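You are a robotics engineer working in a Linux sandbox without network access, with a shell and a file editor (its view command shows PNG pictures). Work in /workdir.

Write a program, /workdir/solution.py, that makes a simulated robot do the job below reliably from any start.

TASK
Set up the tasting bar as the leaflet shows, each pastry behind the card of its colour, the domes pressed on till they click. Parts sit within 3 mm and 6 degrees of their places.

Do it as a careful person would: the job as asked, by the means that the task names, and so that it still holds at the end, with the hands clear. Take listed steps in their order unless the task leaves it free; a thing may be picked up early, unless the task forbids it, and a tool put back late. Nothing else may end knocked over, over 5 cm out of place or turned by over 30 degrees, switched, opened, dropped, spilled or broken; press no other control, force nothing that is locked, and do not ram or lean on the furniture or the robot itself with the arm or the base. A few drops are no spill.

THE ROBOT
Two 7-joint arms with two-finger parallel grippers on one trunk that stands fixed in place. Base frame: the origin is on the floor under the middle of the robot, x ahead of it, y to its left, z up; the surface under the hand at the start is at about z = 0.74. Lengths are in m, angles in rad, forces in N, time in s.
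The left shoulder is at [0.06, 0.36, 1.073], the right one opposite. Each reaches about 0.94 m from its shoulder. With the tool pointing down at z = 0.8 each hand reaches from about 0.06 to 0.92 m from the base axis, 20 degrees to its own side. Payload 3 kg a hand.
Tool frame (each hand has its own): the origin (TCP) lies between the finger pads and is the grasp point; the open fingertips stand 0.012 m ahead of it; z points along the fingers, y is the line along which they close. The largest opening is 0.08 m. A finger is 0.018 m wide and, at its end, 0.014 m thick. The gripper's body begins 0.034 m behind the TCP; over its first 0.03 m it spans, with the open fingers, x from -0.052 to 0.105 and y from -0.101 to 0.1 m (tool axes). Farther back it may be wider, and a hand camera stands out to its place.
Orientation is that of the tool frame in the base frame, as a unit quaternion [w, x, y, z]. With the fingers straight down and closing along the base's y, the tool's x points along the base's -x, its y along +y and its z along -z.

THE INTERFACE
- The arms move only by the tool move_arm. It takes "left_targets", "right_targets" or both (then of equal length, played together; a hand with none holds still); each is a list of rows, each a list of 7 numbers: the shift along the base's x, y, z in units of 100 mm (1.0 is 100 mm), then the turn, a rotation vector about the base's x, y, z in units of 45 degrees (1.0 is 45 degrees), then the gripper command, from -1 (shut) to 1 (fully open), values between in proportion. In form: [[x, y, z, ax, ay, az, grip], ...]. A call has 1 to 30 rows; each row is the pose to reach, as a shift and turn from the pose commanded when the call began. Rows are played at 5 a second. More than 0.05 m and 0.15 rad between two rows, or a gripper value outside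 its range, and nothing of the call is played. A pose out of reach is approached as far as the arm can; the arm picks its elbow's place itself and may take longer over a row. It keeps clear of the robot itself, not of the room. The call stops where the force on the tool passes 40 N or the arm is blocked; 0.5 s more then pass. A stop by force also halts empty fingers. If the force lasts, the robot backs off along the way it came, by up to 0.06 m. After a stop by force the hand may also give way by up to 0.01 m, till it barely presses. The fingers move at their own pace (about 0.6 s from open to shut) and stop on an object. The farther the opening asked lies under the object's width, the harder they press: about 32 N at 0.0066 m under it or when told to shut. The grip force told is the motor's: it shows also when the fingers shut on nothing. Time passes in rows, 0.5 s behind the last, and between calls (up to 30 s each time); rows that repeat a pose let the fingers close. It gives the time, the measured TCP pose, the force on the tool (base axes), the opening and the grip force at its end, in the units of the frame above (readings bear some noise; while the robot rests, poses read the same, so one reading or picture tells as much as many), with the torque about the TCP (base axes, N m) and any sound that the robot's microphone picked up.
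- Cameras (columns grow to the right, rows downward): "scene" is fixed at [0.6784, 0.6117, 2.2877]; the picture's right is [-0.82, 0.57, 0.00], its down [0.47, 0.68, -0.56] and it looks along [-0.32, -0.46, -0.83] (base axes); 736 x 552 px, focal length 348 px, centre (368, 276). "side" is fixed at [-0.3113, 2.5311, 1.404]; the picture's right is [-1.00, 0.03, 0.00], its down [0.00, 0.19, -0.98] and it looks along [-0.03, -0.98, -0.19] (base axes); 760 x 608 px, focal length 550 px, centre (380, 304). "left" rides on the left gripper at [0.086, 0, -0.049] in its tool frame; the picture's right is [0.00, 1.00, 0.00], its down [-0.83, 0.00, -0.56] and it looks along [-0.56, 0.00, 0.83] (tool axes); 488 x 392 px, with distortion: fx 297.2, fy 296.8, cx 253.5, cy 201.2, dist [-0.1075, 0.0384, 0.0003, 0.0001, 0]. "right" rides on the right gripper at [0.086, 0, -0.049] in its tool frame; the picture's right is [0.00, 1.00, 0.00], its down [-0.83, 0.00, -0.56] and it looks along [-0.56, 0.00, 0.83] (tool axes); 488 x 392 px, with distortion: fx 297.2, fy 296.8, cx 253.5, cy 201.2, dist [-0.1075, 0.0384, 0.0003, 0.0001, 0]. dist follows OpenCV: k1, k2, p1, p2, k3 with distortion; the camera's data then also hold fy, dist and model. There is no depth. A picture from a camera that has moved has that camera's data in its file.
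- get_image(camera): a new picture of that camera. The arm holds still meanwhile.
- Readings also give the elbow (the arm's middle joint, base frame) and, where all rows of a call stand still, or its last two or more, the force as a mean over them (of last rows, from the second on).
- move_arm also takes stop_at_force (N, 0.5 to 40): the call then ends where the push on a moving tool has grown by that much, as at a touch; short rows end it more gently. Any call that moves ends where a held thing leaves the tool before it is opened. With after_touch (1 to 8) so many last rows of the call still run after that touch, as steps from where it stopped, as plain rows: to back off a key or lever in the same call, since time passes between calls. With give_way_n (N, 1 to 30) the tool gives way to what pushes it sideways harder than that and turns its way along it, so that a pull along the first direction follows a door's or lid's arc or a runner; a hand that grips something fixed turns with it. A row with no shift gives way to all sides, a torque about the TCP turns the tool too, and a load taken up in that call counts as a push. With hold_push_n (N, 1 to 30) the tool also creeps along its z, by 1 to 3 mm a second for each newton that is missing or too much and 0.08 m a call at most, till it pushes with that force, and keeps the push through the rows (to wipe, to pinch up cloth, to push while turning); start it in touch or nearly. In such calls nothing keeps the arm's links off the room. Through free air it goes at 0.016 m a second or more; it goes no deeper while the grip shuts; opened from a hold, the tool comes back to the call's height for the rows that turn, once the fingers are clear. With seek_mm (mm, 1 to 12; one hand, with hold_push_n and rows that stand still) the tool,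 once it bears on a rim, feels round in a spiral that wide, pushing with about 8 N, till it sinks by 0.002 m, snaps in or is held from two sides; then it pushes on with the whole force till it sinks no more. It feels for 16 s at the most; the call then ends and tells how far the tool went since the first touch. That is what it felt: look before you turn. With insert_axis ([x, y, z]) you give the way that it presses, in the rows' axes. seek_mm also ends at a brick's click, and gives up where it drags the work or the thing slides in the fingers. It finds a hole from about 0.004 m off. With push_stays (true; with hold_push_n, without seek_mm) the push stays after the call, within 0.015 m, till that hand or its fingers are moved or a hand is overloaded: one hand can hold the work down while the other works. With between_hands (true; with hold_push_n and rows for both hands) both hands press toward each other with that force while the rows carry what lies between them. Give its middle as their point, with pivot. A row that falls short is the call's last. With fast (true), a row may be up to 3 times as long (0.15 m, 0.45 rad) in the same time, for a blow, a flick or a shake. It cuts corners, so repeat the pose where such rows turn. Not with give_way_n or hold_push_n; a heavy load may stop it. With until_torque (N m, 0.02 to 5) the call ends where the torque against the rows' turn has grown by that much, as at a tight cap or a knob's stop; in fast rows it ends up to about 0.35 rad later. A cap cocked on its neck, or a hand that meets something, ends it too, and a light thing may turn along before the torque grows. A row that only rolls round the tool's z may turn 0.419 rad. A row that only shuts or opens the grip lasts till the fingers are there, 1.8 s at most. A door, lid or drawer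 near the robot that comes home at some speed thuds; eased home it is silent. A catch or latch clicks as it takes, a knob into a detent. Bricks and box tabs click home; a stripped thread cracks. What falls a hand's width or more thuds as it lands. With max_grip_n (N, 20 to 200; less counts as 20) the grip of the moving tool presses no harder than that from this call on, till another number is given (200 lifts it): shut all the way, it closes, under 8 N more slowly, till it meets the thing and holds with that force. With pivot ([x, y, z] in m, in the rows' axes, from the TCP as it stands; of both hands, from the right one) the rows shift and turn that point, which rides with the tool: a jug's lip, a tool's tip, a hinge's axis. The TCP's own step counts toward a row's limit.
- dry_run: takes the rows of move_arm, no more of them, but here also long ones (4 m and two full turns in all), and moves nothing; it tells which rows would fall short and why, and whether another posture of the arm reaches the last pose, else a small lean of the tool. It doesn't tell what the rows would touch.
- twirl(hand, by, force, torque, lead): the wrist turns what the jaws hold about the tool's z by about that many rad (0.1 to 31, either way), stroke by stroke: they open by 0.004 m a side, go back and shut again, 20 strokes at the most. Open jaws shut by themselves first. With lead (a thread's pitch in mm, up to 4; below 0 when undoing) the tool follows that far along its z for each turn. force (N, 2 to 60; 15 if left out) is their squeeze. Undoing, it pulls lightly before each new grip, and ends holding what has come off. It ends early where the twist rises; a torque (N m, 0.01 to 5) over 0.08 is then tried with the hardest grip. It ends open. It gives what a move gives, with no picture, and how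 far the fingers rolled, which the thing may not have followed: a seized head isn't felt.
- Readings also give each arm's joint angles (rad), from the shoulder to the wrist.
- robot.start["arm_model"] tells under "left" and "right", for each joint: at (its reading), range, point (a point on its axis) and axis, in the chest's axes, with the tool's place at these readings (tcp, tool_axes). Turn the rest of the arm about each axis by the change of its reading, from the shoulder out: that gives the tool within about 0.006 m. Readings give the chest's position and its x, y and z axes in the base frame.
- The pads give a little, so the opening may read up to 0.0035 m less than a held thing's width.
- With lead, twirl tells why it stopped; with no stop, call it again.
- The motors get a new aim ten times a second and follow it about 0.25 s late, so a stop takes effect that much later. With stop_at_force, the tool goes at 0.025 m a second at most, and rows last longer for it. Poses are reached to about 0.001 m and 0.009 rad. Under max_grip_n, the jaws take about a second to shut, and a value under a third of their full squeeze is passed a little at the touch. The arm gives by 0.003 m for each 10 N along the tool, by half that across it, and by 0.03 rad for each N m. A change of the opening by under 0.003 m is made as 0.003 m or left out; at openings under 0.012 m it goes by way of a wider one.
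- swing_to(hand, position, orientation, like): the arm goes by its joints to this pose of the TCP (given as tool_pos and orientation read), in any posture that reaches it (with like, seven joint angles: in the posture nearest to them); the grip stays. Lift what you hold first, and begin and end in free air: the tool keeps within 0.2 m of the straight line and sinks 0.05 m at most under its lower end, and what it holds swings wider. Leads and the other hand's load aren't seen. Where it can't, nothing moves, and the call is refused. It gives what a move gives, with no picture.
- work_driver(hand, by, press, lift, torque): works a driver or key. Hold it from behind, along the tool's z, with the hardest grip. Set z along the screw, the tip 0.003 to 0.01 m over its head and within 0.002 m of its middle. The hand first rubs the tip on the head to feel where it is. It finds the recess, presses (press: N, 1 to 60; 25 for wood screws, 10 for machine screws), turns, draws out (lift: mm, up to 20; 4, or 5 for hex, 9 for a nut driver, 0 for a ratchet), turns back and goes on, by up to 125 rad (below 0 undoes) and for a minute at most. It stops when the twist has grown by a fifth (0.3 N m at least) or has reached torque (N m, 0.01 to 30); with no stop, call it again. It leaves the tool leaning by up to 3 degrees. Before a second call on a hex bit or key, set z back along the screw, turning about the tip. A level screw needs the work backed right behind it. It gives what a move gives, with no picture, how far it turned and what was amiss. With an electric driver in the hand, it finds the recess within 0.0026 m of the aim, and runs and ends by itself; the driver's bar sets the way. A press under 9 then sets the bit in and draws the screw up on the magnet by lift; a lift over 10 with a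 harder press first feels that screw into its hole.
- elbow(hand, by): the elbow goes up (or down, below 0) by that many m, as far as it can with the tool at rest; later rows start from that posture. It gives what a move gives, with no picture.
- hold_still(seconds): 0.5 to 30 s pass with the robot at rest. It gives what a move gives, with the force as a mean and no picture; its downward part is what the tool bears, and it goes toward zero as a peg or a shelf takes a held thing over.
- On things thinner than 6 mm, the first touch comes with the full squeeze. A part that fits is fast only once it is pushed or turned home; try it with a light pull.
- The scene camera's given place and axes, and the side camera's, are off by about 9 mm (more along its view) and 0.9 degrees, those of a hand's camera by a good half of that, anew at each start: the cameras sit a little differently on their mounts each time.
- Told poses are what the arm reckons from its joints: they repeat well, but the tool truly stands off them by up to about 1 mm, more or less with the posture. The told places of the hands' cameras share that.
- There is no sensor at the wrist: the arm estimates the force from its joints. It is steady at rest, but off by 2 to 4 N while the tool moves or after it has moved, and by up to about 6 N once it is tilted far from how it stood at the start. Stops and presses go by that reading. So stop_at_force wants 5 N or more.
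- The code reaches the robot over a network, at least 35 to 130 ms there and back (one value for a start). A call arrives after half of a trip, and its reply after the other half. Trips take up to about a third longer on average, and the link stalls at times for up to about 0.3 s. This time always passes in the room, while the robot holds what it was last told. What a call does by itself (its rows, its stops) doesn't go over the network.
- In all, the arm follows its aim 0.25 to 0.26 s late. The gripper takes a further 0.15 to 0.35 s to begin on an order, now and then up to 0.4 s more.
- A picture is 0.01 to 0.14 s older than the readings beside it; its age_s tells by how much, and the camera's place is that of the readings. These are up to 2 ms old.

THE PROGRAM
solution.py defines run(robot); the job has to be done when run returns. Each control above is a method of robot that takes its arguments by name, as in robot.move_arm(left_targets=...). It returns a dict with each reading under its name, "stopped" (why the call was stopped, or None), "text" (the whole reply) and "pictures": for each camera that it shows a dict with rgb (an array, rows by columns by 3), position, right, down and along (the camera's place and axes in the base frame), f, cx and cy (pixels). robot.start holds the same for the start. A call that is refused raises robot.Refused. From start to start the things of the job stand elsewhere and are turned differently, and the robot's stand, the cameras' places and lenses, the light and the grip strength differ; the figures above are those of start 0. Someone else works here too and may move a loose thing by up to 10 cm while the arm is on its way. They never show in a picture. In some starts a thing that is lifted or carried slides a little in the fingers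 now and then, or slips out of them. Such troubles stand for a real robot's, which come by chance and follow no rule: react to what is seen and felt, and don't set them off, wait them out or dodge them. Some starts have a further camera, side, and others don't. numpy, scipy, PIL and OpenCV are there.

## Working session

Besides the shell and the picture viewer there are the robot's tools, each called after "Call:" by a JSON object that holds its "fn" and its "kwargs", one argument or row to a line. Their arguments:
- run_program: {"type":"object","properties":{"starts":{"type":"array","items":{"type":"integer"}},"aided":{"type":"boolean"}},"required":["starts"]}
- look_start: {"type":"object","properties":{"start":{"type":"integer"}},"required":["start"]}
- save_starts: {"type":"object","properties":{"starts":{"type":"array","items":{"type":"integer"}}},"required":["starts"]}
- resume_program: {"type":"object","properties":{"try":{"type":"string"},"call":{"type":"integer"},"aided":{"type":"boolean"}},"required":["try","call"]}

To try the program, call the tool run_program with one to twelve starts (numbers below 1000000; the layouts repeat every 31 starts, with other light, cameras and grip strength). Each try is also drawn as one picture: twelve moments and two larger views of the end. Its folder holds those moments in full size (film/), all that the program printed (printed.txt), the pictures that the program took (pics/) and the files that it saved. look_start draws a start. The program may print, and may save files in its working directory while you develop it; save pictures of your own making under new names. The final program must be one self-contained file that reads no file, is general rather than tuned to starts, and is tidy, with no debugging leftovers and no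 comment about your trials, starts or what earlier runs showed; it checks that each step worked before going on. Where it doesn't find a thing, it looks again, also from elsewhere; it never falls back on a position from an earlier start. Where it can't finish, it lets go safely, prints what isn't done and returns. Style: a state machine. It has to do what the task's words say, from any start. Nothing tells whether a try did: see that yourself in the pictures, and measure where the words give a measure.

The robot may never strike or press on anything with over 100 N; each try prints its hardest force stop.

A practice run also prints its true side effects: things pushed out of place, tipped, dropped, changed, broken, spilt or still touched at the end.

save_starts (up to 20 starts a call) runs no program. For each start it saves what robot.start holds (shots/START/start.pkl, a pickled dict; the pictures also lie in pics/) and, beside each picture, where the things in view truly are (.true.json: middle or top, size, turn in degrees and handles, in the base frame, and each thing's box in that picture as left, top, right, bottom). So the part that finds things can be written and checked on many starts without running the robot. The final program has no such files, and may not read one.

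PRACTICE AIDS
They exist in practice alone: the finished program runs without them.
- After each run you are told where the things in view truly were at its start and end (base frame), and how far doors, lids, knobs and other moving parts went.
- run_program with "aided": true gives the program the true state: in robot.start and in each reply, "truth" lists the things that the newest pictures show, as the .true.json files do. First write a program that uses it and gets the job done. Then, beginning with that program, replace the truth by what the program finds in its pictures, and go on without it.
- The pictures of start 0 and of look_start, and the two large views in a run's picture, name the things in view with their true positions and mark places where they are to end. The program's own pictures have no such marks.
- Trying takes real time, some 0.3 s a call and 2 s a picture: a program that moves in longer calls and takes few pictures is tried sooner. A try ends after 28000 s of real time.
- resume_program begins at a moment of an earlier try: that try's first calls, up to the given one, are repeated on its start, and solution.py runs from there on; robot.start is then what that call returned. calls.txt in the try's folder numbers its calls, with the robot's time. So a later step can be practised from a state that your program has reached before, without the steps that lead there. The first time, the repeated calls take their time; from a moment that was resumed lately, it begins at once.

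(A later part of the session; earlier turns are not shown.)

Call:
{"fn": "run_program", "kwargs": {
  "starts": [332,333,334,335,336,337,338,339,340,341,342,343]
}}

```text
start 332: the program ran to its end; ended at 1016 s after 728 calls; force stops 0; side effects: none; picture: runs/057_start332/film.png
truly, at the start (base frame, m): tasting board middle [0.689, -0.109, 0.755], turned -91.0 degrees; sample cup middle [0.691, 0.169, 0.75], turned 146.0 degrees; green bakpia pastry middle [0.856, 0.066, 0.756], turned 101.0 degrees; green flavour card middle [0.83, -0.34, 0.768], turned -90.0 degrees; sample cup middle [0.743, 0.347, 0.75], turned 61.0 degrees; yellow bakpia pastry middle [0.832, 0.184, 0.756], turned 101.0 degrees; yellow flavour card middle [0.83, -0.5, 0.768], turned -90.0 degrees; sample cup middle [0.493, -0.027, 0.75], turned -147.0 degrees; purple bakpia pastry middle [0.868, 0.007, 0.756], turned 101.0 degrees; purple flavour card middle [0.83, -0.26, 0.768], turned -90.0 degrees; sample cup middle [0.504, 0.104, 0.75], turned -119.0 degrees; brown bakpia pastry middle [0.844, 0.125, 0.756], turned 101.0 degrees; brown flavour card middle [0.83, -0.42, 0.768], turned -90.0 degrees; sign rod middle [0.833, -0.098, 0.813], turned 89.0 degrees; sign rod middle [0.831, -0.168, 0.813], turned 89.0 degrees; tasting sign middle [0.454, -0.165, 0.762], turned 22.0 degrees
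truly, at the end (base frame, m): tasting board middle [0.689, -0.109, 0.755], turned -91.0 degrees; sample cup middle [0.688, -0.12, 0.772], turned 146.0 degrees; green bakpia pastry middle [0.692, 0.036, 0.779], turned 72.0 degrees; green flavour card middle [0.64, 0.036, 0.776], turned -91.0 degrees; sample cup middle [0.687, -0.198, 0.772], turned 60.0 degrees; yellow bakpia pastry middle [0.69, -0.043, 0.779], turned 100.0 degrees; yellow flavour card middle [0.638, -0.042, 0.776], turned -91.0 degrees; sample cup middle [0.69, -0.042, 0.772], turned -150.0 degrees; purple bakpia pastry middle [0.69, -0.12, 0.779], turned 153.0 degrees; purple flavour card middle [0.637, -0.12, 0.776], turned -91.0 degrees; sample cup middle [0.691, 0.035, 0.772], turned -120.0 degrees; brown bakpia pastry middle [0.687, -0.198, 0.779], turned 100.0 degrees; brown flavour card middle [0.637, -0.198, 0.776], turned -91.0 degrees; sign rod middle [0.745, -0.01, 0.819], turned 87.0 degrees; sign rod middle [0.743, -0.21, 0.819], turned 87.0 degrees; tasting sign middle [0.744, -0.11, 0.892], turned 89.0 degrees
dome: not where it was

start 333: the program ran to its end; ended at 1263 s after 880 calls; force stops 0; side effects: none; picture: runs/057_start333/film.png
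truly, at the start (base frame, m): tasting board middle [0.607, 0.096, 0.755], turned -93.0 degrees; sample cup middle [0.38, 0.203, 0.75], turned 120.0 degrees; green bakpia pastry middle [0.756, 0.25, 0.756], turned 90.0 degrees; green flavour card middle [0.786, -0.149, 0.768], turned -88.0 degrees; sample cup middle [0.639, 0.441, 0.75], turned 1.0 degrees; yellow bakpia pastry middle [0.756, 0.37, 0.756], turned 90.0 degrees; yellow flavour card middle [0.791, -0.309, 0.768], turned -88.0 degrees; sample cup middle [0.857, 0.368, 0.75], turned 15.0 degrees; purple bakpia pastry middle [0.756, 0.19, 0.756], turned 90.0 degrees; purple flavour card middle [0.783, -0.069, 0.768], turned -88.0 degrees; sample cup middle [0.901, 0.091, 0.75], turned -138.0 degrees; brown bakpia pastry middle [0.756, 0.31, 0.756], turned 90.0 degrees; brown flavour card middle [0.789, -0.229, 0.768], turned -88.0 degrees; sign rod middle [0.809, 0.096, 0.813], turned 84.0 degrees; sign rod middle [0.802, 0.026, 0.813], turned 84.0 degrees; tasting sign middle [0.459, 0.016, 0.762], turned 88.0 degrees
truly, at the end (base frame, m): tasting board middle [0.607, 0.096, 0.755], turned -93.0 degrees; sample cup middle [0.611, 0.163, 0.772], turned 116.0 degrees; green bakpia pastry middle [0.617, 0.241, 0.779], turned 88.0 degrees; green flavour card middle [0.563, 0.245, 0.776], turned -93.0 degrees; sample cup middle [0.616, 0.241, 0.772], turned -3.0 degrees; yellow bakpia pastry middle [0.611, 0.163, 0.779], turned 91.0 degrees; yellow flavour card middle [0.559, 0.166, 0.776], turned -93.0 degrees; sample cup middle [0.606, 0.085, 0.772], turned 21.0 degrees; purple bakpia pastry middle [0.606, 0.085, 0.779], turned 87.0 degrees; purple flavour card middle [0.555, 0.088, 0.776], turned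 -93.0 degrees; sample cup middle [0.601, 0.008, 0.772], turned -80.0 degrees; brown bakpia pastry middle [0.602, 0.008, 0.779], turned 92.0 degrees; brown flavour card middle [0.549, 0.01, 0.776], turned -93.0 degrees; sign rod middle [0.668, 0.193, 0.819], turned 80.0 degrees; sign rod middle [0.656, -0.007, 0.819], turned 40.0 degrees; tasting sign middle [0.662, 0.092, 0.892], turned 87.0 degrees
cup: not between the fingers
toothpick pot: slipped out

start 334: the program ran to its end; ended at 881 s after 618 calls; force stops 0; side effects: none; picture: runs/057_start334/film.png
truly, at the start (base frame, m): tasting board middle [0.609, 0.014, 0.755], turned -91.0 degrees; sample cup middle [0.42, -0.026, 0.75], turned 36.0 degrees; green bakpia pastry middle [0.8, 0.247, 0.756], turned 75.0 degrees; green flavour card middle [0.738, -0.183, 0.768], turned -94.0 degrees; sample cup middle [0.51, 0.311, 0.75], turned 146.0 degrees; yellow bakpia pastry middle [0.83, 0.363, 0.756], turned 75.0 degrees; yellow flavour card middle [0.727, -0.343, 0.768], turned -94.0 degrees; sample cup middle [0.613, 0.281, 0.75], turned 170.0 degrees; purple bakpia pastry middle [0.784, 0.189, 0.756], turned 75.0 degrees; purple flavour card middle [0.743, -0.103, 0.768], turned -94.0 degrees; sample cup middle [0.563, 0.487, 0.75], turned -150.0 degrees; brown bakpia pastry middle [0.815, 0.305, 0.756], turned 75.0 degrees; brown flavour card middle [0.733, -0.263, 0.768], turned -94.0 degrees; sign rod middle [0.804, -0.002, 0.813], turned 93.0 degrees; sign rod middle [0.807, -0.072, 0.813], turned 93.0 degrees; tasting sign middle [0.5, 0.017, 0.762], turned -90.0 degrees
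truly, at the end (base frame, m): tasting board middle [0.609, 0.014, 0.755], turned -91.0 degrees; sample cup middle [0.609, 0.004, 0.772], turned 34.0 degrees; green bakpia pastry middle [0.611, 0.159, 0.779], turned 74.0 degrees; green flavour card middle [0.56, 0.159, 0.776], turned -91.0 degrees; sample cup middle [0.611, 0.082, 0.772], turned 146.0 degrees; yellow bakpia pastry middle [0.61, 0.08, 0.779], turned 74.0 degrees; yellow flavour card middle [0.559, 0.082, 0.776], turned -91.0 degrees; sample cup middle [0.611, 0.158, 0.772], turned 169.0 degrees; purple bakpia pastry middle [0.608, 0.003, 0.779], turned 74.0 degrees; purple flavour card middle [0.556, 0.004, 0.776], turned -91.0 degrees; sample cup middle [0.608, -0.074, 0.772], turned -150.0 degrees; brown bakpia pastry middle [0.607, -0.074, 0.779], turned 74.0 degrees; brown flavour card middle [0.556, -0.074, 0.776], turned -91.0 degrees; sign rod middle [0.666, 0.113, 0.82], turned 93.0 degrees; sign rod middle [0.662, -0.087, 0.82], turned 92.0 degrees; tasting sign middle [0.664, 0.012, 0.893], turned -91.0 degrees

start 335: the program ran to its end; ended at 1182 s after 815 calls; force stops 0; side effects: none; picture: runs/057_start335/film.png
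truly, at the start (base frame, m): tasting board middle [0.629, -0.015, 0.755], turned -88.0 degrees; sample cup middle [0.475, 0.126, 0.75], turned 66.0 degrees; green bakpia pastry middle [0.799, 0.189, 0.756], turned 90.0 degrees; green flavour card middle [0.778, -0.229, 0.768], turned -89.0 degrees; sample cup middle [0.689, 0.275, 0.75], turned 147.0 degrees; yellow bakpia pastry middle [0.8, 0.309, 0.756], turned 90.0 degrees; yellow flavour card middle [0.782, -0.389, 0.768], turned -89.0 degrees; sample cup middle [0.855, 0.01, 0.75], turned 41.0 degrees; purple bakpia pastry middle [0.799, 0.129, 0.756], turned 90.0 degrees; purple flavour card middle [0.776, -0.149, 0.768], turned -89.0 degrees; sample cup middle [0.63, 0.389, 0.75], turned -29.0 degrees; brown bakpia pastry middle [0.8, 0.249, 0.756], turned 90.0 degrees; brown flavour card middle [0.78, -0.309, 0.768], turned -89.0 degrees; sign rod middle [0.779, 0.016, 0.813], turned 83.0 degrees; sign rod middle [0.77, -0.053, 0.813], turned 83.0 degrees; tasting sign middle [0.434, -0.141, 0.762], turned 107.0 degrees
truly, at the end (base frame, m): tasting board middle [0.629, -0.015, 0.755], turned -88.0 degrees; sample cup middle [0.622, 0.129, 0.772], turned 68.0 degrees; green bakpia pastry middle [0.623, 0.13, 0.779], turned 87.0 degrees; green flavour card middle [0.572, 0.127, 0.776], turned -88.0 degrees; sample cup middle [0.629, -0.027, 0.772], turned 149.0 degrees; yellow bakpia pastry middle [0.625, 0.052, 0.779], turned 88.0 degrees; yellow flavour card middle [0.574, 0.049, 0.776], turned -88.0 degrees; sample cup middle [0.633, -0.105, 0.772], turned 63.0 degrees; purple bakpia pastry middle [0.629, -0.026, 0.779], turned 87.0 degrees; purple flavour card middle [0.577, -0.029, 0.776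], turned -88.0 degrees; sample cup middle [0.626, 0.051, 0.772], turned -27.0 degrees; brown bakpia pastry middle [0.633, -0.103, 0.779], turned 88.0 degrees; brown flavour card middle [0.581, -0.106, 0.776], turned -88.0 degrees; sign rod middle [0.68, 0.087, 0.82], turned 83.0 degrees; sign rod middle [0.688, -0.113, 0.819], turned 86.0 degrees; tasting sign middle [0.683, -0.012, 0.893], turned 92.0 degrees
rod: slipped out
dome: slipped out

start 336: the program ran to its end; ended at 1189 s after 829 calls; force stops 0; side effects: none; picture: runs/057_start336/film.png
truly, at the start (base frame, m): tasting board middle [0.644, 0.037, 0.755], turned -91.0 degrees; sample cup middle [0.406, 0.162, 0.75], turned -53.0 degrees; green bakpia pastry middle [0.897, 0.176, 0.756], turned 78.0 degrees; green flavour card middle [0.763, -0.174, 0.768], turned -87.0 degrees; sample cup middle [0.559, 0.495, 0.75], turned -125.0 degrees; yellow bakpia pastry middle [0.921, 0.293, 0.756], turned 78.0 degrees; yellow flavour card middle [0.77, -0.334, 0.768], turned -87.0 degrees; sample cup middle [0.613, 0.36, 0.75], turned 52.0 degrees; purple bakpia pastry middle [0.884, 0.117, 0.756], turned 78.0 degrees; purple flavour card middle [0.759, -0.094, 0.768], turned -87.0 degrees; sample cup middle [0.516, 0.351, 0.75], turned -140.0 degrees; brown bakpia pastry middle [0.909, 0.235, 0.756], turned 78.0 degrees; brown flavour card middle [0.766, -0.254, 0.768], turned -87.0 degrees; sign rod middle [0.789, 0.084, 0.813], turned 84.0 degrees; sign rod middle [0.781, 0.015, 0.813], turned 84.0 degrees; tasting sign middle [0.505, 0.023, 0.762], turned -73.0 degrees
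truly, at the end (base frame, m): tasting board middle [0.644, 0.037, 0.755], turned -91.0 degrees; sample cup middle [0.644, 0.026, 0.772], turned -54.0 degrees; green bakpia pastry middle [0.646, 0.182, 0.779], turned 148.0 degrees; green flavour card middle [0.595, 0.183, 0.776], turned -91.0 degrees; sample cup middle [0.645, 0.105, 0.772], turned -126.0 degrees; yellow bakpia pastry middle [0.645, 0.104, 0.779], turned 68.0 degrees; yellow flavour card middle [0.593, 0.106, 0.776], turned -91.0 degrees; sample cup middle [0.647, 0.182, 0.772], turned 52.0 degrees; purple bakpia pastry middle [0.644, 0.026, 0.779], turned 116.0 degrees; purple flavour card middle [0.592, 0.027, 0.776], turned -92.0 degrees; sample cup middle [0.642, -0.052, 0.772], turned -140.0 degrees; brown bakpia pastry middle [0.642, -0.052, 0.779], turned 74.0 degrees; brown flavour card middle [0.591, -0.051, 0.776], turned -91.0 degrees; sign rod middle [0.701, 0.136, 0.819], turned 82.0 degrees; sign rod middle [0.697, -0.064, 0.82], turned 82.0 degrees; tasting sign middle [0.699, 0.036, 0.893], turned -91.0 degrees
toothpick pot: slipped out
toothpick pot: not where it was

start 337: the program ran to its end; ended at 1018 s after 721 calls; force stops 0; side effects: none; picture: runs/057_start337/film.png
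truly, at the start (base frame, m): tasting board middle [0.62, 0.15, 0.755], turned -90.0 degrees; sample cup middle [0.453, 0.226, 0.75], turned 73.0 degrees; green bakpia pastry middle [0.842, 0.358, 0.756], turned 84.0 degrees; green flavour card middle [0.779, -0.062, 0.768], turned -95.0 degrees; sample cup middle [0.46, 0.377, 0.75], turned 118.0 degrees; yellow bakpia pastry middle [0.854, 0.477, 0.756], turned 84.0 degrees; yellow flavour card middle [0.764, -0.221, 0.768], turned -95.0 degrees; sample cup middle [0.699, 0.475, 0.75], turned -129.0 degrees; purple bakpia pastry middle [0.836, 0.298, 0.756], turned 84.0 degrees; purple flavour card middle [0.787, 0.018, 0.768], turned -95.0 degrees; sample cup middle [0.627, 0.667, 0.75], turned -14.0 degrees; brown bakpia pastry middle [0.848, 0.418, 0.756], turned 84.0 degrees; brown flavour card middle [0.772, -0.141, 0.768], turned -95.0 degrees; sign rod middle [0.743, 0.204, 0.813], turned 98.0 degrees; sign rod middle [0.752, 0.135, 0.813], turned 98.0 degrees; tasting sign middle [0.443, -0.154, 0.762], turned 164.0 degrees
truly, at the end (base frame, m): tasting board middle [0.62, 0.15, 0.755], turned -90.0 degrees; sample cup middle [0.62, 0.138, 0.772], turned 73.0 degrees; green bakpia pastry middle [0.62, 0.295, 0.779], turned 84.0 degrees; green flavour card middle [0.569, 0.295, 0.776], turned -90.0 degrees; sample cup middle [0.619, 0.218, 0.772], turned 118.0 degrees; yellow bakpia pastry middle [0.62, 0.218, 0.779], turned 83.0 degrees; yellow flavour card middle [0.567, 0.217, 0.776], turned -90.0 degrees; sample cup middle [0.619, 0.296, 0.772], turned -128.0 degrees; purple bakpia pastry middle [0.62, 0.139, 0.779], turned 84.0 degrees; purple flavour card middle [0.567, 0.139, 0.776], turned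 -90.0 degrees; sample cup middle [0.62, 0.061, 0.772], turned -14.0 degrees; brown bakpia pastry middle [0.62, 0.062, 0.779], turned 79.0 degrees; brown flavour card middle [0.569, 0.061, 0.776], turned -90.0 degrees; sign rod middle [0.674, 0.25, 0.82], turned 98.0 degrees; sign rod middle [0.675, 0.05, 0.819], turned 97.0 degrees; tasting sign middle [0.674, 0.15, 0.893], turned 90.0 degrees
brown pastry: not between the fingers

start 338: the program ran to its end; ended at 996 s after 694 calls; force stops 0; side effects: none; picture: runs/057_start338/film.png
truly, at the start (base frame, m): tasting board middle [0.624, 0.087, 0.755], turned -94.0 degrees; sample cup middle [0.738, 0.355, 0.75], turned 10.0 degrees; green bakpia pastry middle [0.907, 0.176, 0.756], turned 84.0 degrees; green flavour card middle [0.78, -0.167, 0.768], turned -92.0 degrees; sample cup middle [0.568, 0.389, 0.75], turned -143.0 degrees; yellow bakpia pastry middle [0.92, 0.296, 0.756], turned 84.0 degrees; yellow flavour card middle [0.773, -0.327, 0.768], turned -92.0 degrees; sample cup middle [0.371, 0.452, 0.75], turned 129.0 degrees; purple bakpia pastry middle [0.9, 0.117, 0.756], turned 84.0 degrees; purple flavour card middle [0.783, -0.087, 0.768], turned -92.0 degrees; sample cup middle [0.82, 0.416, 0.75], turned -26.0 degrees; brown bakpia pastry middle [0.914, 0.236, 0.756], turned 84.0 degrees; brown flavour card middle [0.776, -0.247, 0.768], turned -92.0 degrees; sign rod middle [0.775, 0.205, 0.813], turned 104.0 degrees; sign rod middle [0.792, 0.138, 0.813], turned 104.0 degrees; tasting sign middle [0.368, 0.19, 0.762], turned 112.0 degrees
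truly, at the end (base frame, m): tasting board middle [0.623, 0.087, 0.755], turned -94.0 degrees; sample cup middle [0.627, 0.154, 0.772], turned 7.0 degrees; green bakpia pastry middle [0.633, 0.231, 0.779], turned 169.0 degrees; green flavour card middle [0.581, 0.234, 0.776], turned -94.0 degrees; sample cup middle [0.632, 0.231, 0.772], turned -148.0 degrees; yellow bakpia pastry middle [0.628, 0.154, 0.779], turned 100.0 degrees; yellow flavour card middle [0.575, 0.157, 0.776], turned -94.0 degrees; sample cup middle [0.618, -0.002, 0.772], turned 125.0 degrees; purple bakpia pastry middle [0.623, 0.076, 0.779], turned 142.0 degrees; purple flavour card middle [0.571, 0.08, 0.776], turned -93.0 degrees; sample cup middle [0.622, 0.076, 0.772], turned -29.0 degrees; brown bakpia pastry middle [0.618, -0.002, 0.779], turned 120.0 degrees; brown flavour card middle [0.567, 0.001, 0.776], turned -94.0 degrees; sign rod middle [0.685, 0.183, 0.819], turned 101.0 degrees; sign rod middle [0.672, -0.016, 0.82], turned 101.0 degrees; tasting sign middle [0.678, 0.083, 0.893], turned 87.0 degrees

start 339: the program ran to its end; ended at 1089 s after 764 calls; force stops 0; side effects: none; picture: runs/057_start339/film.png
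truly, at the start (base frame, m): tasting board middle [0.632, -0.144, 0.755], turned -87.0 degrees; sample cup middle [0.396, 0.193, 0.75], turned 73.0 degrees; green bakpia pastry middle [0.818, 0.1, 0.756], turned 82.0 degrees; green flavour card middle [0.776, -0.295, 0.768], turned -92.0 degrees; sample cup middle [0.712, 0.381, 0.75], turned -164.0 degrees; yellow bakpia pastry middle [0.836, 0.219, 0.756], turned 82.0 degrees; yellow flavour card middle [0.77, -0.454, 0.768], turned -92.0 degrees; sample cup middle [0.672, 0.166, 0.75], turned -97.0 degrees; purple bakpia pastry middle [0.81, 0.041, 0.756], turned 82.0 degrees; purple flavour card middle [0.779, -0.215, 0.768], turned -92.0 degrees; sample cup middle [0.672, 0.289, 0.75], turned -123.0 degrees; brown bakpia pastry middle [0.827, 0.159, 0.756], turned 82.0 degrees; brown flavour card middle [0.773, -0.375, 0.768], turned -92.0 degrees; sign rod middle [0.78, -0.045, 0.813], turned 90.0 degrees; sign rod middle [0.78, -0.115, 0.813], turned 90.0 degrees; tasting sign middle [0.456, 0.018, 0.762], turned -64.0 degrees
truly, at the end (base frame, m): tasting board middle [0.632, -0.144, 0.755], turned -87.0 degrees; sample cup middle [0.636, -0.232, 0.772], turned 75.0 degrees; green bakpia pastry middle [0.623, 0.001, 0.779], turned 85.0 degrees; green flavour card middle [0.571, -0.002, 0.776], turned -87.0 degrees; sample cup middle [0.632, -0.155, 0.772], turned -159.0 degrees; yellow bakpia pastry middle [0.627, -0.077, 0.779], turned 84.0 degrees; yellow flavour card middle [0.576, -0.08, 0.776], turned -87.0 degrees; sample cup middle [0.623, 0.001, 0.772], turned -95.0 degrees; purple bakpia pastry middle [0.633, -0.155, 0.779], turned 88.0 degrees; purple flavour card middle [0.579, -0.157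, 0.776], turned -87.0 degrees; sample cup middle [0.628, -0.077, 0.772], turned -121.0 degrees; brown bakpia pastry middle [0.636, -0.233, 0.779], turned 85.0 degrees; brown flavour card middle [0.584, -0.236, 0.776], turned -87.0 degrees; sign rod middle [0.692, -0.24, 0.82], turned 92.0 degrees; sign rod middle [0.681, -0.04, 0.82], turned 120.0 degrees; tasting sign middle [0.687, -0.14, 0.893], turned -87.0 degrees
toothpick pot: not where it was

start 340: the program ran to its end; ended at 908 s after 663 calls; force stops 0; side effects: none; picture: runs/057_start340/film.png
truly, at the start (base frame, m): tasting board middle [0.621, -0.071, 0.755], turned -84.0 degrees; sample cup middle [0.481, 0.103, 0.75], turned -84.0 degrees; green bakpia pastry middle [0.808, 0.155, 0.756], turned 82.0 degrees; green flavour card middle [0.783, -0.243, 0.768], turned -94.0 degrees; sample cup middle [0.548, 0.278, 0.75], turned 143.0 degrees; yellow bakpia pastry middle [0.824, 0.274, 0.756], turned 82.0 degrees; yellow flavour card middle [0.772, -0.403, 0.768], turned -94.0 degrees; sample cup middle [0.537, 0.425, 0.75], turned -131.0 degrees; purple bakpia pastry middle [0.799, 0.096, 0.756], turned 82.0 degrees; purple flavour card middle [0.788, -0.164, 0.768], turned -94.0 degrees; sample cup middle [0.69, 0.311, 0.75], turned -101.0 degrees; brown bakpia pastry middle [0.816, 0.215, 0.756], turned 82.0 degrees; brown flavour card middle [0.777, -0.323, 0.768], turned -94.0 degrees; sign rod middle [0.779, 0.005, 0.813], turned 94.0 degrees; sign rod middle [0.784, -0.065, 0.813], turned 94.0 degrees; tasting sign middle [0.387, 0.034, 0.762], turned 78.0 degrees
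truly, at the end (base frame, m): tasting board middle [0.621, -0.071, 0.755], turned -84.0 degrees; sample cup middle [0.605, 0.072, 0.772], turned -89.0 degrees; green bakpia pastry middle [0.604, 0.073, 0.779], turned 77.0 degrees; green flavour card middle [0.553, 0.067, 0.776], turned -84.0 degrees; sample cup middle [0.613, -0.003, 0.772], turned 139.0 degrees; yellow bakpia pastry middle [0.613, -0.004, 0.779], turned 78.0 degrees; yellow flavour card middle [0.562, -0.01, 0.776], turned -84.0 degrees; sample cup middle [0.631, -0.16, 0.772], turned -135.0 degrees; purple bakpia pastry middle [0.622, -0.081, 0.779], turned 78.0 degrees; purple flavour card middle [0.569, -0.088, 0.776], turned -84.0 degrees; sample cup middle [0.622, -0.082, 0.772], turned -104.0 degrees; brown bakpia pastry middle [0.63, -0.16, 0.779], turned 76.0 degrees; brown flavour card middle [0.579, -0.166, 0.776], turned -84.0 degrees; sign rod middle [0.664, 0.035, 0.82], turned 92.0 degrees; sign rod middle [0.686, -0.164, 0.82], turned 93.0 degrees; tasting sign middle [0.675, -0.065, 0.893], turned 97.0 degrees

start 341: the program ran to its end; ended at 1028 s after 699 calls; force stops 0; side effects: none; picture: runs/057_start341/film.png
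truly, at the start (base frame, m): tasting board middle [0.648, 0.052, 0.755], turned -90.0 degrees; sample cup middle [0.699, 0.501, 0.75], turned 54.0 degrees; green bakpia pastry middle [0.82, 0.29, 0.756], turned 91.0 degrees; green flavour card middle [0.804, -0.166, 0.768], turned -97.0 degrees; sample cup middle [0.568, 0.457, 0.75], turned -9.0 degrees; yellow bakpia pastry middle [0.818, 0.41, 0.756], turned 91.0 degrees; yellow flavour card middle [0.784, -0.325, 0.768], turned -97.0 degrees; sample cup middle [0.623, 0.37, 0.75], turned 118.0 degrees; purple bakpia pastry middle [0.821, 0.23, 0.756], turned 91.0 degrees; purple flavour card middle [0.814, -0.087, 0.768], turned -97.0 degrees; sample cup middle [0.417, 0.438, 0.75], turned 79.0 degrees; brown bakpia pastry middle [0.819, 0.35, 0.756], turned 91.0 degrees; brown flavour card middle [0.794, -0.246, 0.768], turned -97.0 degrees; sign rod middle [0.776, 0.082, 0.813], turned 82.0 degrees; sign rod middle [0.766, 0.013, 0.813], turned 82.0 degrees; tasting sign middle [0.442, 0.218, 0.762], turned -84.0 degrees
truly, at the end (base frame, m): tasting board middle [0.649, 0.052, 0.755], turned -90.0 degrees; sample cup middle [0.648, 0.042, 0.772], turned 54.0 degrees; green bakpia pastry middle [0.648, 0.197, 0.779], turned 94.0 degrees; green flavour card middle [0.595, 0.197, 0.776], turned -90.0 degrees; sample cup middle [0.648, 0.197, 0.772], turned -10.0 degrees; yellow bakpia pastry middle [0.647, 0.119, 0.779], turned 95.0 degrees; yellow flavour card middle [0.595, 0.12, 0.776], turned -90.0 degrees; sample cup middle [0.648, 0.12, 0.772], turned 116.0 degrees; purple bakpia pastry middle [0.648, 0.041, 0.779], turned 95.0 degrees; purple flavour card middle [0.596, 0.042, 0.776], turned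 -90.0 degrees; sample cup middle [0.648, -0.037, 0.772], turned 80.0 degrees; brown bakpia pastry middle [0.649, -0.036, 0.779], turned 91.0 degrees; brown flavour card middle [0.596, -0.037, 0.776], turned -90.0 degrees; sign rod middle [0.703, 0.152, 0.82], turned 81.0 degrees; sign rod middle [0.704, -0.047, 0.819], turned 81.0 degrees; tasting sign middle [0.704, 0.052, 0.893], turned -90.0 degrees
cup: not between the fingers

start 342: the program ran to its end; ended at 1054 s after 757 calls; force stops 0; side effects: none; picture: runs/057_start342/film.png
truly, at the start (base frame, m): tasting board middle [0.62, 0.05, 0.755], turned -90.0 degrees; sample cup middle [0.475, 0.196, 0.75], turned -74.0 degrees; green bakpia pastry middle [0.885, 0.172, 0.756], turned 91.0 degrees; green flavour card middle [0.786, -0.136, 0.768], turned -87.0 degrees; sample cup middle [0.622, 0.478, 0.75], turned 165.0 degrees; yellow bakpia pastry middle [0.883, 0.292, 0.756], turned 91.0 degrees; yellow flavour card middle [0.794, -0.296, 0.768], turned -87.0 degrees; sample cup middle [0.465, 0.433, 0.75], turned -16.0 degrees; purple bakpia pastry middle [0.886, 0.112, 0.756], turned 91.0 degrees; purple flavour card middle [0.782, -0.056, 0.768], turned -87.0 degrees; sample cup middle [0.473, 0.3, 0.75], turned 94.0 degrees; brown bakpia pastry middle [0.884, 0.232, 0.756], turned 91.0 degrees; brown flavour card middle [0.79, -0.216, 0.768], turned -87.0 degrees; sign rod middle [0.788, 0.164, 0.813], turned 80.0 degrees; sign rod middle [0.775, 0.095, 0.813], turned 80.0 degrees; tasting sign middle [0.387, 0.033, 0.762], turned 148.0 degrees
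truly, at the end (base frame, m): tasting board middle [0.62, 0.05, 0.755], turned -90.0 degrees; sample cup middle [0.62, 0.117, 0.772], turned -74.0 degrees; green bakpia pastry middle [0.621, 0.195, 0.779], turned 50.0 degrees; green flavour card middle [0.569, 0.195, 0.776], turned -90.0 degrees; sample cup middle [0.619, 0.195, 0.772], turned 165.0 degrees; yellow bakpia pastry middle [0.62, 0.118, 0.779], turned 90.0 degrees; yellow flavour card middle [0.568, 0.117, 0.776], turned -90.0 degrees; sample cup middle [0.619, -0.039, 0.772], turned -14.0 degrees; purple bakpia pastry middle [0.619, 0.038, 0.779], turned 89.0 degrees; purple flavour card middle [0.568, 0.039, 0.776], turned -90.0 degrees; sample cup middle [0.62, 0.039, 0.772], turned 94.0 degrees; brown bakpia pastry middle [0.619, -0.04, 0.779], turned 71.0 degrees; brown flavour card middle [0.568, -0.039, 0.776], turned -90.0 degrees; sign rod middle [0.675, -0.05, 0.82], turned 79.0 degrees; sign rod middle [0.675, 0.15, 0.82], turned 78.0 degrees; tasting sign middle [0.675, 0.049, 0.893], turned -90.0 degrees
toothpick pot: slipped out

start 343: the program ran to its end; ended at 904 s after 628 calls; force stops 0; side effects: none; picture: runs/057_start343/film.png
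truly, at the start (base frame, m): tasting board middle [0.621, -0.017, 0.755], turned -90.0 degrees; sample cup middle [0.466, 0.227, 0.75], turned 11.0 degrees; green bakpia pastry middle [0.823, 0.225, 0.756], turned 91.0 degrees; green flavour card middle [0.788, -0.225, 0.768], turned -89.0 degrees; sample cup middle [0.632, 0.279, 0.75], turned -129.0 degrees; yellow bakpia pastry middle [0.822, 0.345, 0.756], turned 91.0 degrees; yellow flavour card middle [0.79, -0.385, 0.768], turned -89.0 degrees; sample cup middle [0.617, 0.451, 0.75], turned 38.0 degrees; purple bakpia pastry middle [0.824, 0.165, 0.756], turned 91.0 degrees; purple flavour card middle [0.786, -0.145, 0.768], turned -89.0 degrees; sample cup middle [0.425, 0.348, 0.75], turned -85.0 degrees; brown bakpia pastry middle [0.823, 0.285, 0.756], turned 91.0 degrees; brown flavour card middle [0.789, -0.305, 0.768], turned -89.0 degrees; sign rod middle [0.78, 0.048, 0.813], turned 84.0 degrees; sign rod middle [0.772, -0.021, 0.813], turned 84.0 degrees; tasting sign middle [0.508, 0.05, 0.762], turned -96.0 degrees
truly, at the end (base frame, m): tasting board middle [0.621, -0.017, 0.755], turned -90.0 degrees; sample cup middle [0.621, 0.05, 0.772], turned 11.0 degrees; green bakpia pastry middle [0.621, 0.128, 0.779], turned 95.0 degrees; green flavour card middle [0.57, 0.129, 0.776], turned -90.0 degrees; sample cup middle [0.62, 0.129, 0.772], turned -128.0 degrees; yellow bakpia pastry middle [0.621, 0.051, 0.779], turned 90.0 degrees; yellow flavour card middle [0.569, 0.051, 0.776], turned -90.0 degrees; sample cup middle [0.621, -0.027, 0.772], turned 37.0 degrees; purple bakpia pastry middle [0.622, -0.027, 0.779], turned 91.0 degrees; purple flavour card middle [0.57, -0.027, 0.776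], turned -90.0 degrees; sample cup middle [0.621, -0.105, 0.772], turned -85.0 degrees; brown bakpia pastry middle [0.621, -0.106, 0.779], turned 91.0 degrees; brown flavour card middle [0.571, -0.106, 0.776], turned -90.0 degrees; sign rod middle [0.676, 0.083, 0.819], turned 83.0 degrees; sign rod middle [0.676, -0.116, 0.82], turned 85.0 degrees; tasting sign middle [0.677, -0.017, 0.893], turned -90.0 degrees
```

```bash
cd /workdir; ls runs/057_start332 runs/057_start332/film; ls runs/057_start332/pics | wc -l; ls runs/057_start343/pics | wc -l; ls runs/057_start332/pics | tail -6; cat runs/057_start332/printed.txt; tail -5 runs/057_start332/calls.txt; cat tmp/ends.py; cat dev/ev.py; cat tmp/l.py
```

```text
runs/057_start332:
calls.txt
film
film.png
pics
printed.txt
solution.py

runs/057_start332/film:
00_0s.png
01_41s.png
02_91s.png
03_133s.png
04_167s.png
05_238s.png
06_295s.png
07_412s.png
08_545s.png
09_745s.png
10_871s.png
11_1016s.png
362
312
769_right.json
769_right.png
772_right.json
772_right.png
776_right.json
776_right.png
dome: not where it was
724 1007.6 s move_arm
725 1007.7 s get_image
726 1010.5 s dry_run
727 1014.8 s move_arm
728 1016.3 s swing_to
"ends.py RUN.. : two pictures of the last survey of runs without a log -> tmp/a.png"
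import sys,glob,os,cv2,numpy as np
rows=[]
for run in sys.argv[1:]:
    fs=glob.glob(f'/workdir/runs/{run}/pics/*.png')+glob.glob(f'/workdir/runs/{run}/pix/*.png')
    fs.sort(key=lambda f:int(os.path.basename(f).split('_')[0]))
    ims=[cv2.imread(f) for f in (fs[-8],fs[-7],fs[-2])]
    cv2.putText(ims[0],run,(5,20),0,0.6,(0,0,255),2)
    rows.append(np.hstack(ims))
im=np.vstack(rows); s=min(1,1500/im.shape[0],1400/im.shape[1]); cv2.imwrite('/workdir/tmp/a.png',cv2.resize(im,None,fx=s,fy=s,interpolation=cv2.INTER_AREA))
"ev.py RUN.. : newest truth of each thing against its seat (mm)"
import sys; sys.path.insert(0,'/workdir/dev')
from rv import *
TN={'cup':'cup','pastry':'bak','card':'flav','rod':'rod','sign':'tasting sign','toothpick pot':'pot'}
for run in sys.argv[1:]:
    R=Run(run); ns=[n for n in R.L if R.L[n][2].get('truth')][::-1]
    B=[t for n in ns for t in R.truth(n,'board')][0]; board=upright((*B['centre'][:2],.74),B['yaw']*DEG); o=[]
    for seat in list_seats():
        if seat.kind.name not in TN: continue
        at=board(seat.frame.origin); c=None
        for n in ns[:150]:
            c=[t for t in R.truth(n,TN[seat.kind.name]) if (seat.flavour or '') in t['name'] and apart(t['centre'],at)<.012]
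            if c: break
        if not c: o.append(seat.kind.name[:2]+':--'); continue
        t=c[0]; d=(board.local(t["centre"])-seat.frame.origin)*1e3-(0,.5,0); dz=d[2]-{'cup':10,'pastry':12,'card':18,'rod':65.5,'sign':20,'toothpick pot':32}[seat.kind.name]
        o.append('%s:%.1f,%.1f'%(seat.kind.name[:2],d[0],d[1])+('z%.0f'%dz if abs(dz)>1.5 else '')+('t%d'%t['tilt'] if t['tilt']>2 else '')+('!' if math.hypot(*d[:2])>2.5 else ''))
    print(run,*o)
import sys; sys.path.insert(0,'/workdir/dev')
from rv import *
for r in sys.argv[1:]:
    R=Run(r); print(r,len(R.file),sum(f is not None for f in R.file.values()))
```

```bash
cd /workdir; for r in runs/057_*; do mkdir -p $r/pix; cp $r/pics/* $r/pix/; done; cat > tmp/end57.py <<'E'
import numpy as np, math
from scipy.optimize import least_squares
# board(x,y,yaw); per flavour: cup, pastry, card(x,y,yaw); rods; sign(x,y,yaw)   [mm], copied from the run's report
D={
332:((689,-109,-91),[(688,-120),(692,36),(640,36,-91),(687,-198),(690,-43),(638,-42,-91),(690,-42),(690,-120),(637,-120,-91),(691,35),(687,-198),(637,-198,-91)],[(745,-10),(743,-210)],(744,-110,89)),
333:((607,96,-93),[(611,163),(617,241),(563,245,-93),(616,241),(611,163),(559,166,-93),(606,85),(606,85),(555,88,-93),(601,8),(602,8),(549,10,-93)],[(668,193),(656,-7)],(662,92,87)),
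334:((609,14,-91),[(609,4),(611,159),(560,159,-91),(611,82),(610,80),(559,82,-91),(611,158),(608,3),(556,4,-91),(608,-74),(607,-74),(556,-74,-91)],[(666,113),(662,-87)],(664,12,-91)),
335:((629,-15,-88),[(622,129),(623,130),(572,127,-88),(629,-27),(625,52),(574,49,-88),(633,-105),(629,-26),(577,-29,-88),(626,51),(633,-103),(581,-106,-88)],[(680,87),(688,-113)],(683,-12,92)),
336:((644,37,-91),[(644,26),(646,182),(595,183,-91),(645,105),(645,104),(593,106,-91),(647,182),(644,26),(592,27,-92),(642,-52),(642,-52),(591,-51,-91)],[(701,136),(697,-64)],(699,36,-91)),
337:((620,150,-90),[(620,138),(620,295),(569,295,-90),(619,218),(620,218),(567,217,-90),(619,296),(620,139),(567,139,-90),(620,61),(620,62),(569,61,-90)],[(674,250),(675,50)],(674,150,90)),
338:((623,87,-94),[(627,154),(633,231),(581,234,-94),(632,231),(628,154),(575,157,-94),(618,-2),(623,76),(571,80,-93),(622,76),(618,-2),(567,1,-94)],[(685,183),(672,-16)],(678,83,87)),
339:((632,-144,-87),[(636,-232),(623,1),(571,-2,-87),(632,-155),(627,-77),(576,-80,-87),(623,1),(633,-155),(579,-157,-87),(628,-77),(636,-233),(584,-236,-87)],[(692,-240),(681,-40)],(687,-140,-87)),
340:((621,-71,-84),[(605,72),(604,73),(553,67,-84),(613,-3),(613,-4),(562,-10,-84),(631,-160),(622,-81),(569,-88,-84),(622,-82),(630,-160),(579,-166,-84)],[(664,35),(686,-164)],(675,-65,97)),
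341:((649,52,-90),[(648,42),(648,197),(595,197,-90),(648,197),(647,119),(595,120,-90),(648,120),(648,41),(596,42,-90),(648,-37),(649,-36),(596,-37,-90)],[(703,152),(704,-47)],(704,52,-90)),
342:((620,50,-90),[(620,117),(621,195),(569,195,-90),(619,195),(620,118),(568,117,-90),(619,-39),(619,38),(568,39,-90),(620,39),(619,-40),(568,-39,-90)],[(675,-50),(675,150)],(675,49,-90)),
343:((621,-17,-90),[(621,50),(621,128),(570,129,-90),(620,129),(621,51),(569,51,-90),(621,-27),(622,-27),(570,-27,-90),(621,-105),(621,-106),(571,-106,-90)],[(676,83),(676,-116)],(677,-17,-90))}
W=(-145,-67,11,89)
for s,(b,t,rods,sg) in D.items():
    def errs(p):
        a=math.radians(p[2]); R=np.array([[math.cos(a),-math.sin(a)],[math.sin(a),math.cos(a)]])
        L=lambda q:(np.array(q[:2])-p[:2])@R
        near=lambda q,T:min((L(q)-x for x in T),key=np.linalg.norm)
        return dict(cup=[near(q,[(w,0) for w in W]) for q in t[0::3]],pastry=[L(q)-(w,0) for q,w in zip(t[1::3],W)],card=[L(q)-(w,-52) for q,w in zip(t[2::3],W)],rod=[near(q,[(-100,55),(100,55)]) for q in rods],sign=[L(sg)-(0,55)])
    b=np.array(b,float); raw=errs(b)
    p=least_squares(lambda p:np.ravel(errs(p)['cup']+errs(p)['rod']),b,bounds=(b-.5,b+.5)).x; fit=errs(p)
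    f=lambda e:' '.join('%s %.1f'%(k,max(map(np.linalg.norm,v))) for k,v in e.items())
    print(s,'as printed:',f(raw),'| board within its rounding:',f(fit),'| yaw',max(abs((q[2]-b[2]+90)%180-90) for q in t[2::3]+[sg]))
E
python3 tmp/end57.py; python3 tmp/ends.py 057_start332 057_start333 057_start334 057_start335
```

```text
332 as printed: cup 1.1 pastry 1.2 card 1.8 rod 0.8 sign 0.0 | board within its rounding: cup 0.8 pastry 1.4 card 1.6 rod 0.7 sign 0.3 | yaw 0.0
333 as printed: cup 1.6 pastry 2.4 card 1.5 rod 0.8 sign 1.1 | board within its rounding: cup 0.7 pastry 1.3 card 1.1 rod 0.3 sign 1.0 | yaw 0.0
334 as printed: cup 1.3 pastry 1.1 card 1.0 rod 0.3 sign 1.0 | board within its rounding: cup 1.5 pastry 1.4 card 1.2 rod 0.6 sign 1.4 | yaw 0.0
335 as printed: cup 2.1 pastry 1.7 card 1.3 rod 0.5 sign 1.4 | board within its rounding: cup 0.7 pastry 1.4 card 1.4 rod 0.6 sign 1.3 | yaw 0.0
336 as printed: cup 1.0 pastry 0.5 card 1.1 rod 0.3 sign 0.0 | board within its rounding: cup 0.9 pastry 0.9 card 0.9 rod 0.1 sign 0.1 | yaw 1.0
337 as printed: cup 1.4 pastry 1.0 card 1.0 rod 1.0 sign 1.0 | board within its rounding: cup 1.2 pastry 1.2 card 2.0 rod 0.4 sign 0.7 | yaw 0.0
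338 as printed: cup 1.3 pastry 1.2 card 2.2 rod 1.3 sign 0.2 | board within its rounding: cup 0.6 pastry 1.0 card 1.2 rod 0.8 sign 0.5 | yaw 1.0
339 as printed: cup 1.4 pastry 1.5 card 1.8 rod 1.4 sign 1.1 | board within its rounding: cup 0.6 pastry 1.0 card 1.3 rod 0.6 sign 0.7 | yaw 0.0
340 as printed: cup 1.7 pastry 1.9 card 1.6 rod 1.5 sign 0.7 | board within its rounding: cup 1.4 pastry 0.9 card 1.3 rod 0.5 sign 0.4 | yaw 1.0
341 as printed: cup 1.4 pastry 2.0 card 2.2 rod 1.0 sign 0.0 | board within its rounding: cup 0.9 pastry 1.4 card 1.5 rod 0.6 sign 0.8 | yaw 0.0
342 as printed: cup 1.0 pastry 1.4 card 1.0 rod 0.0 sign 1.0 | board within its rounding: cup 0.7 pastry 1.4 card 1.4 rod 0.4 sign 1.1 | yaw 0.0
343 as printed: cup 1.4 pastry 1.4 card 2.0 rod 1.0 sign 1.0 | board within its rounding: cup 0.7 pastry 1.2 card 2.0 rod 0.7 sign 1.3 | yaw 0.0
```

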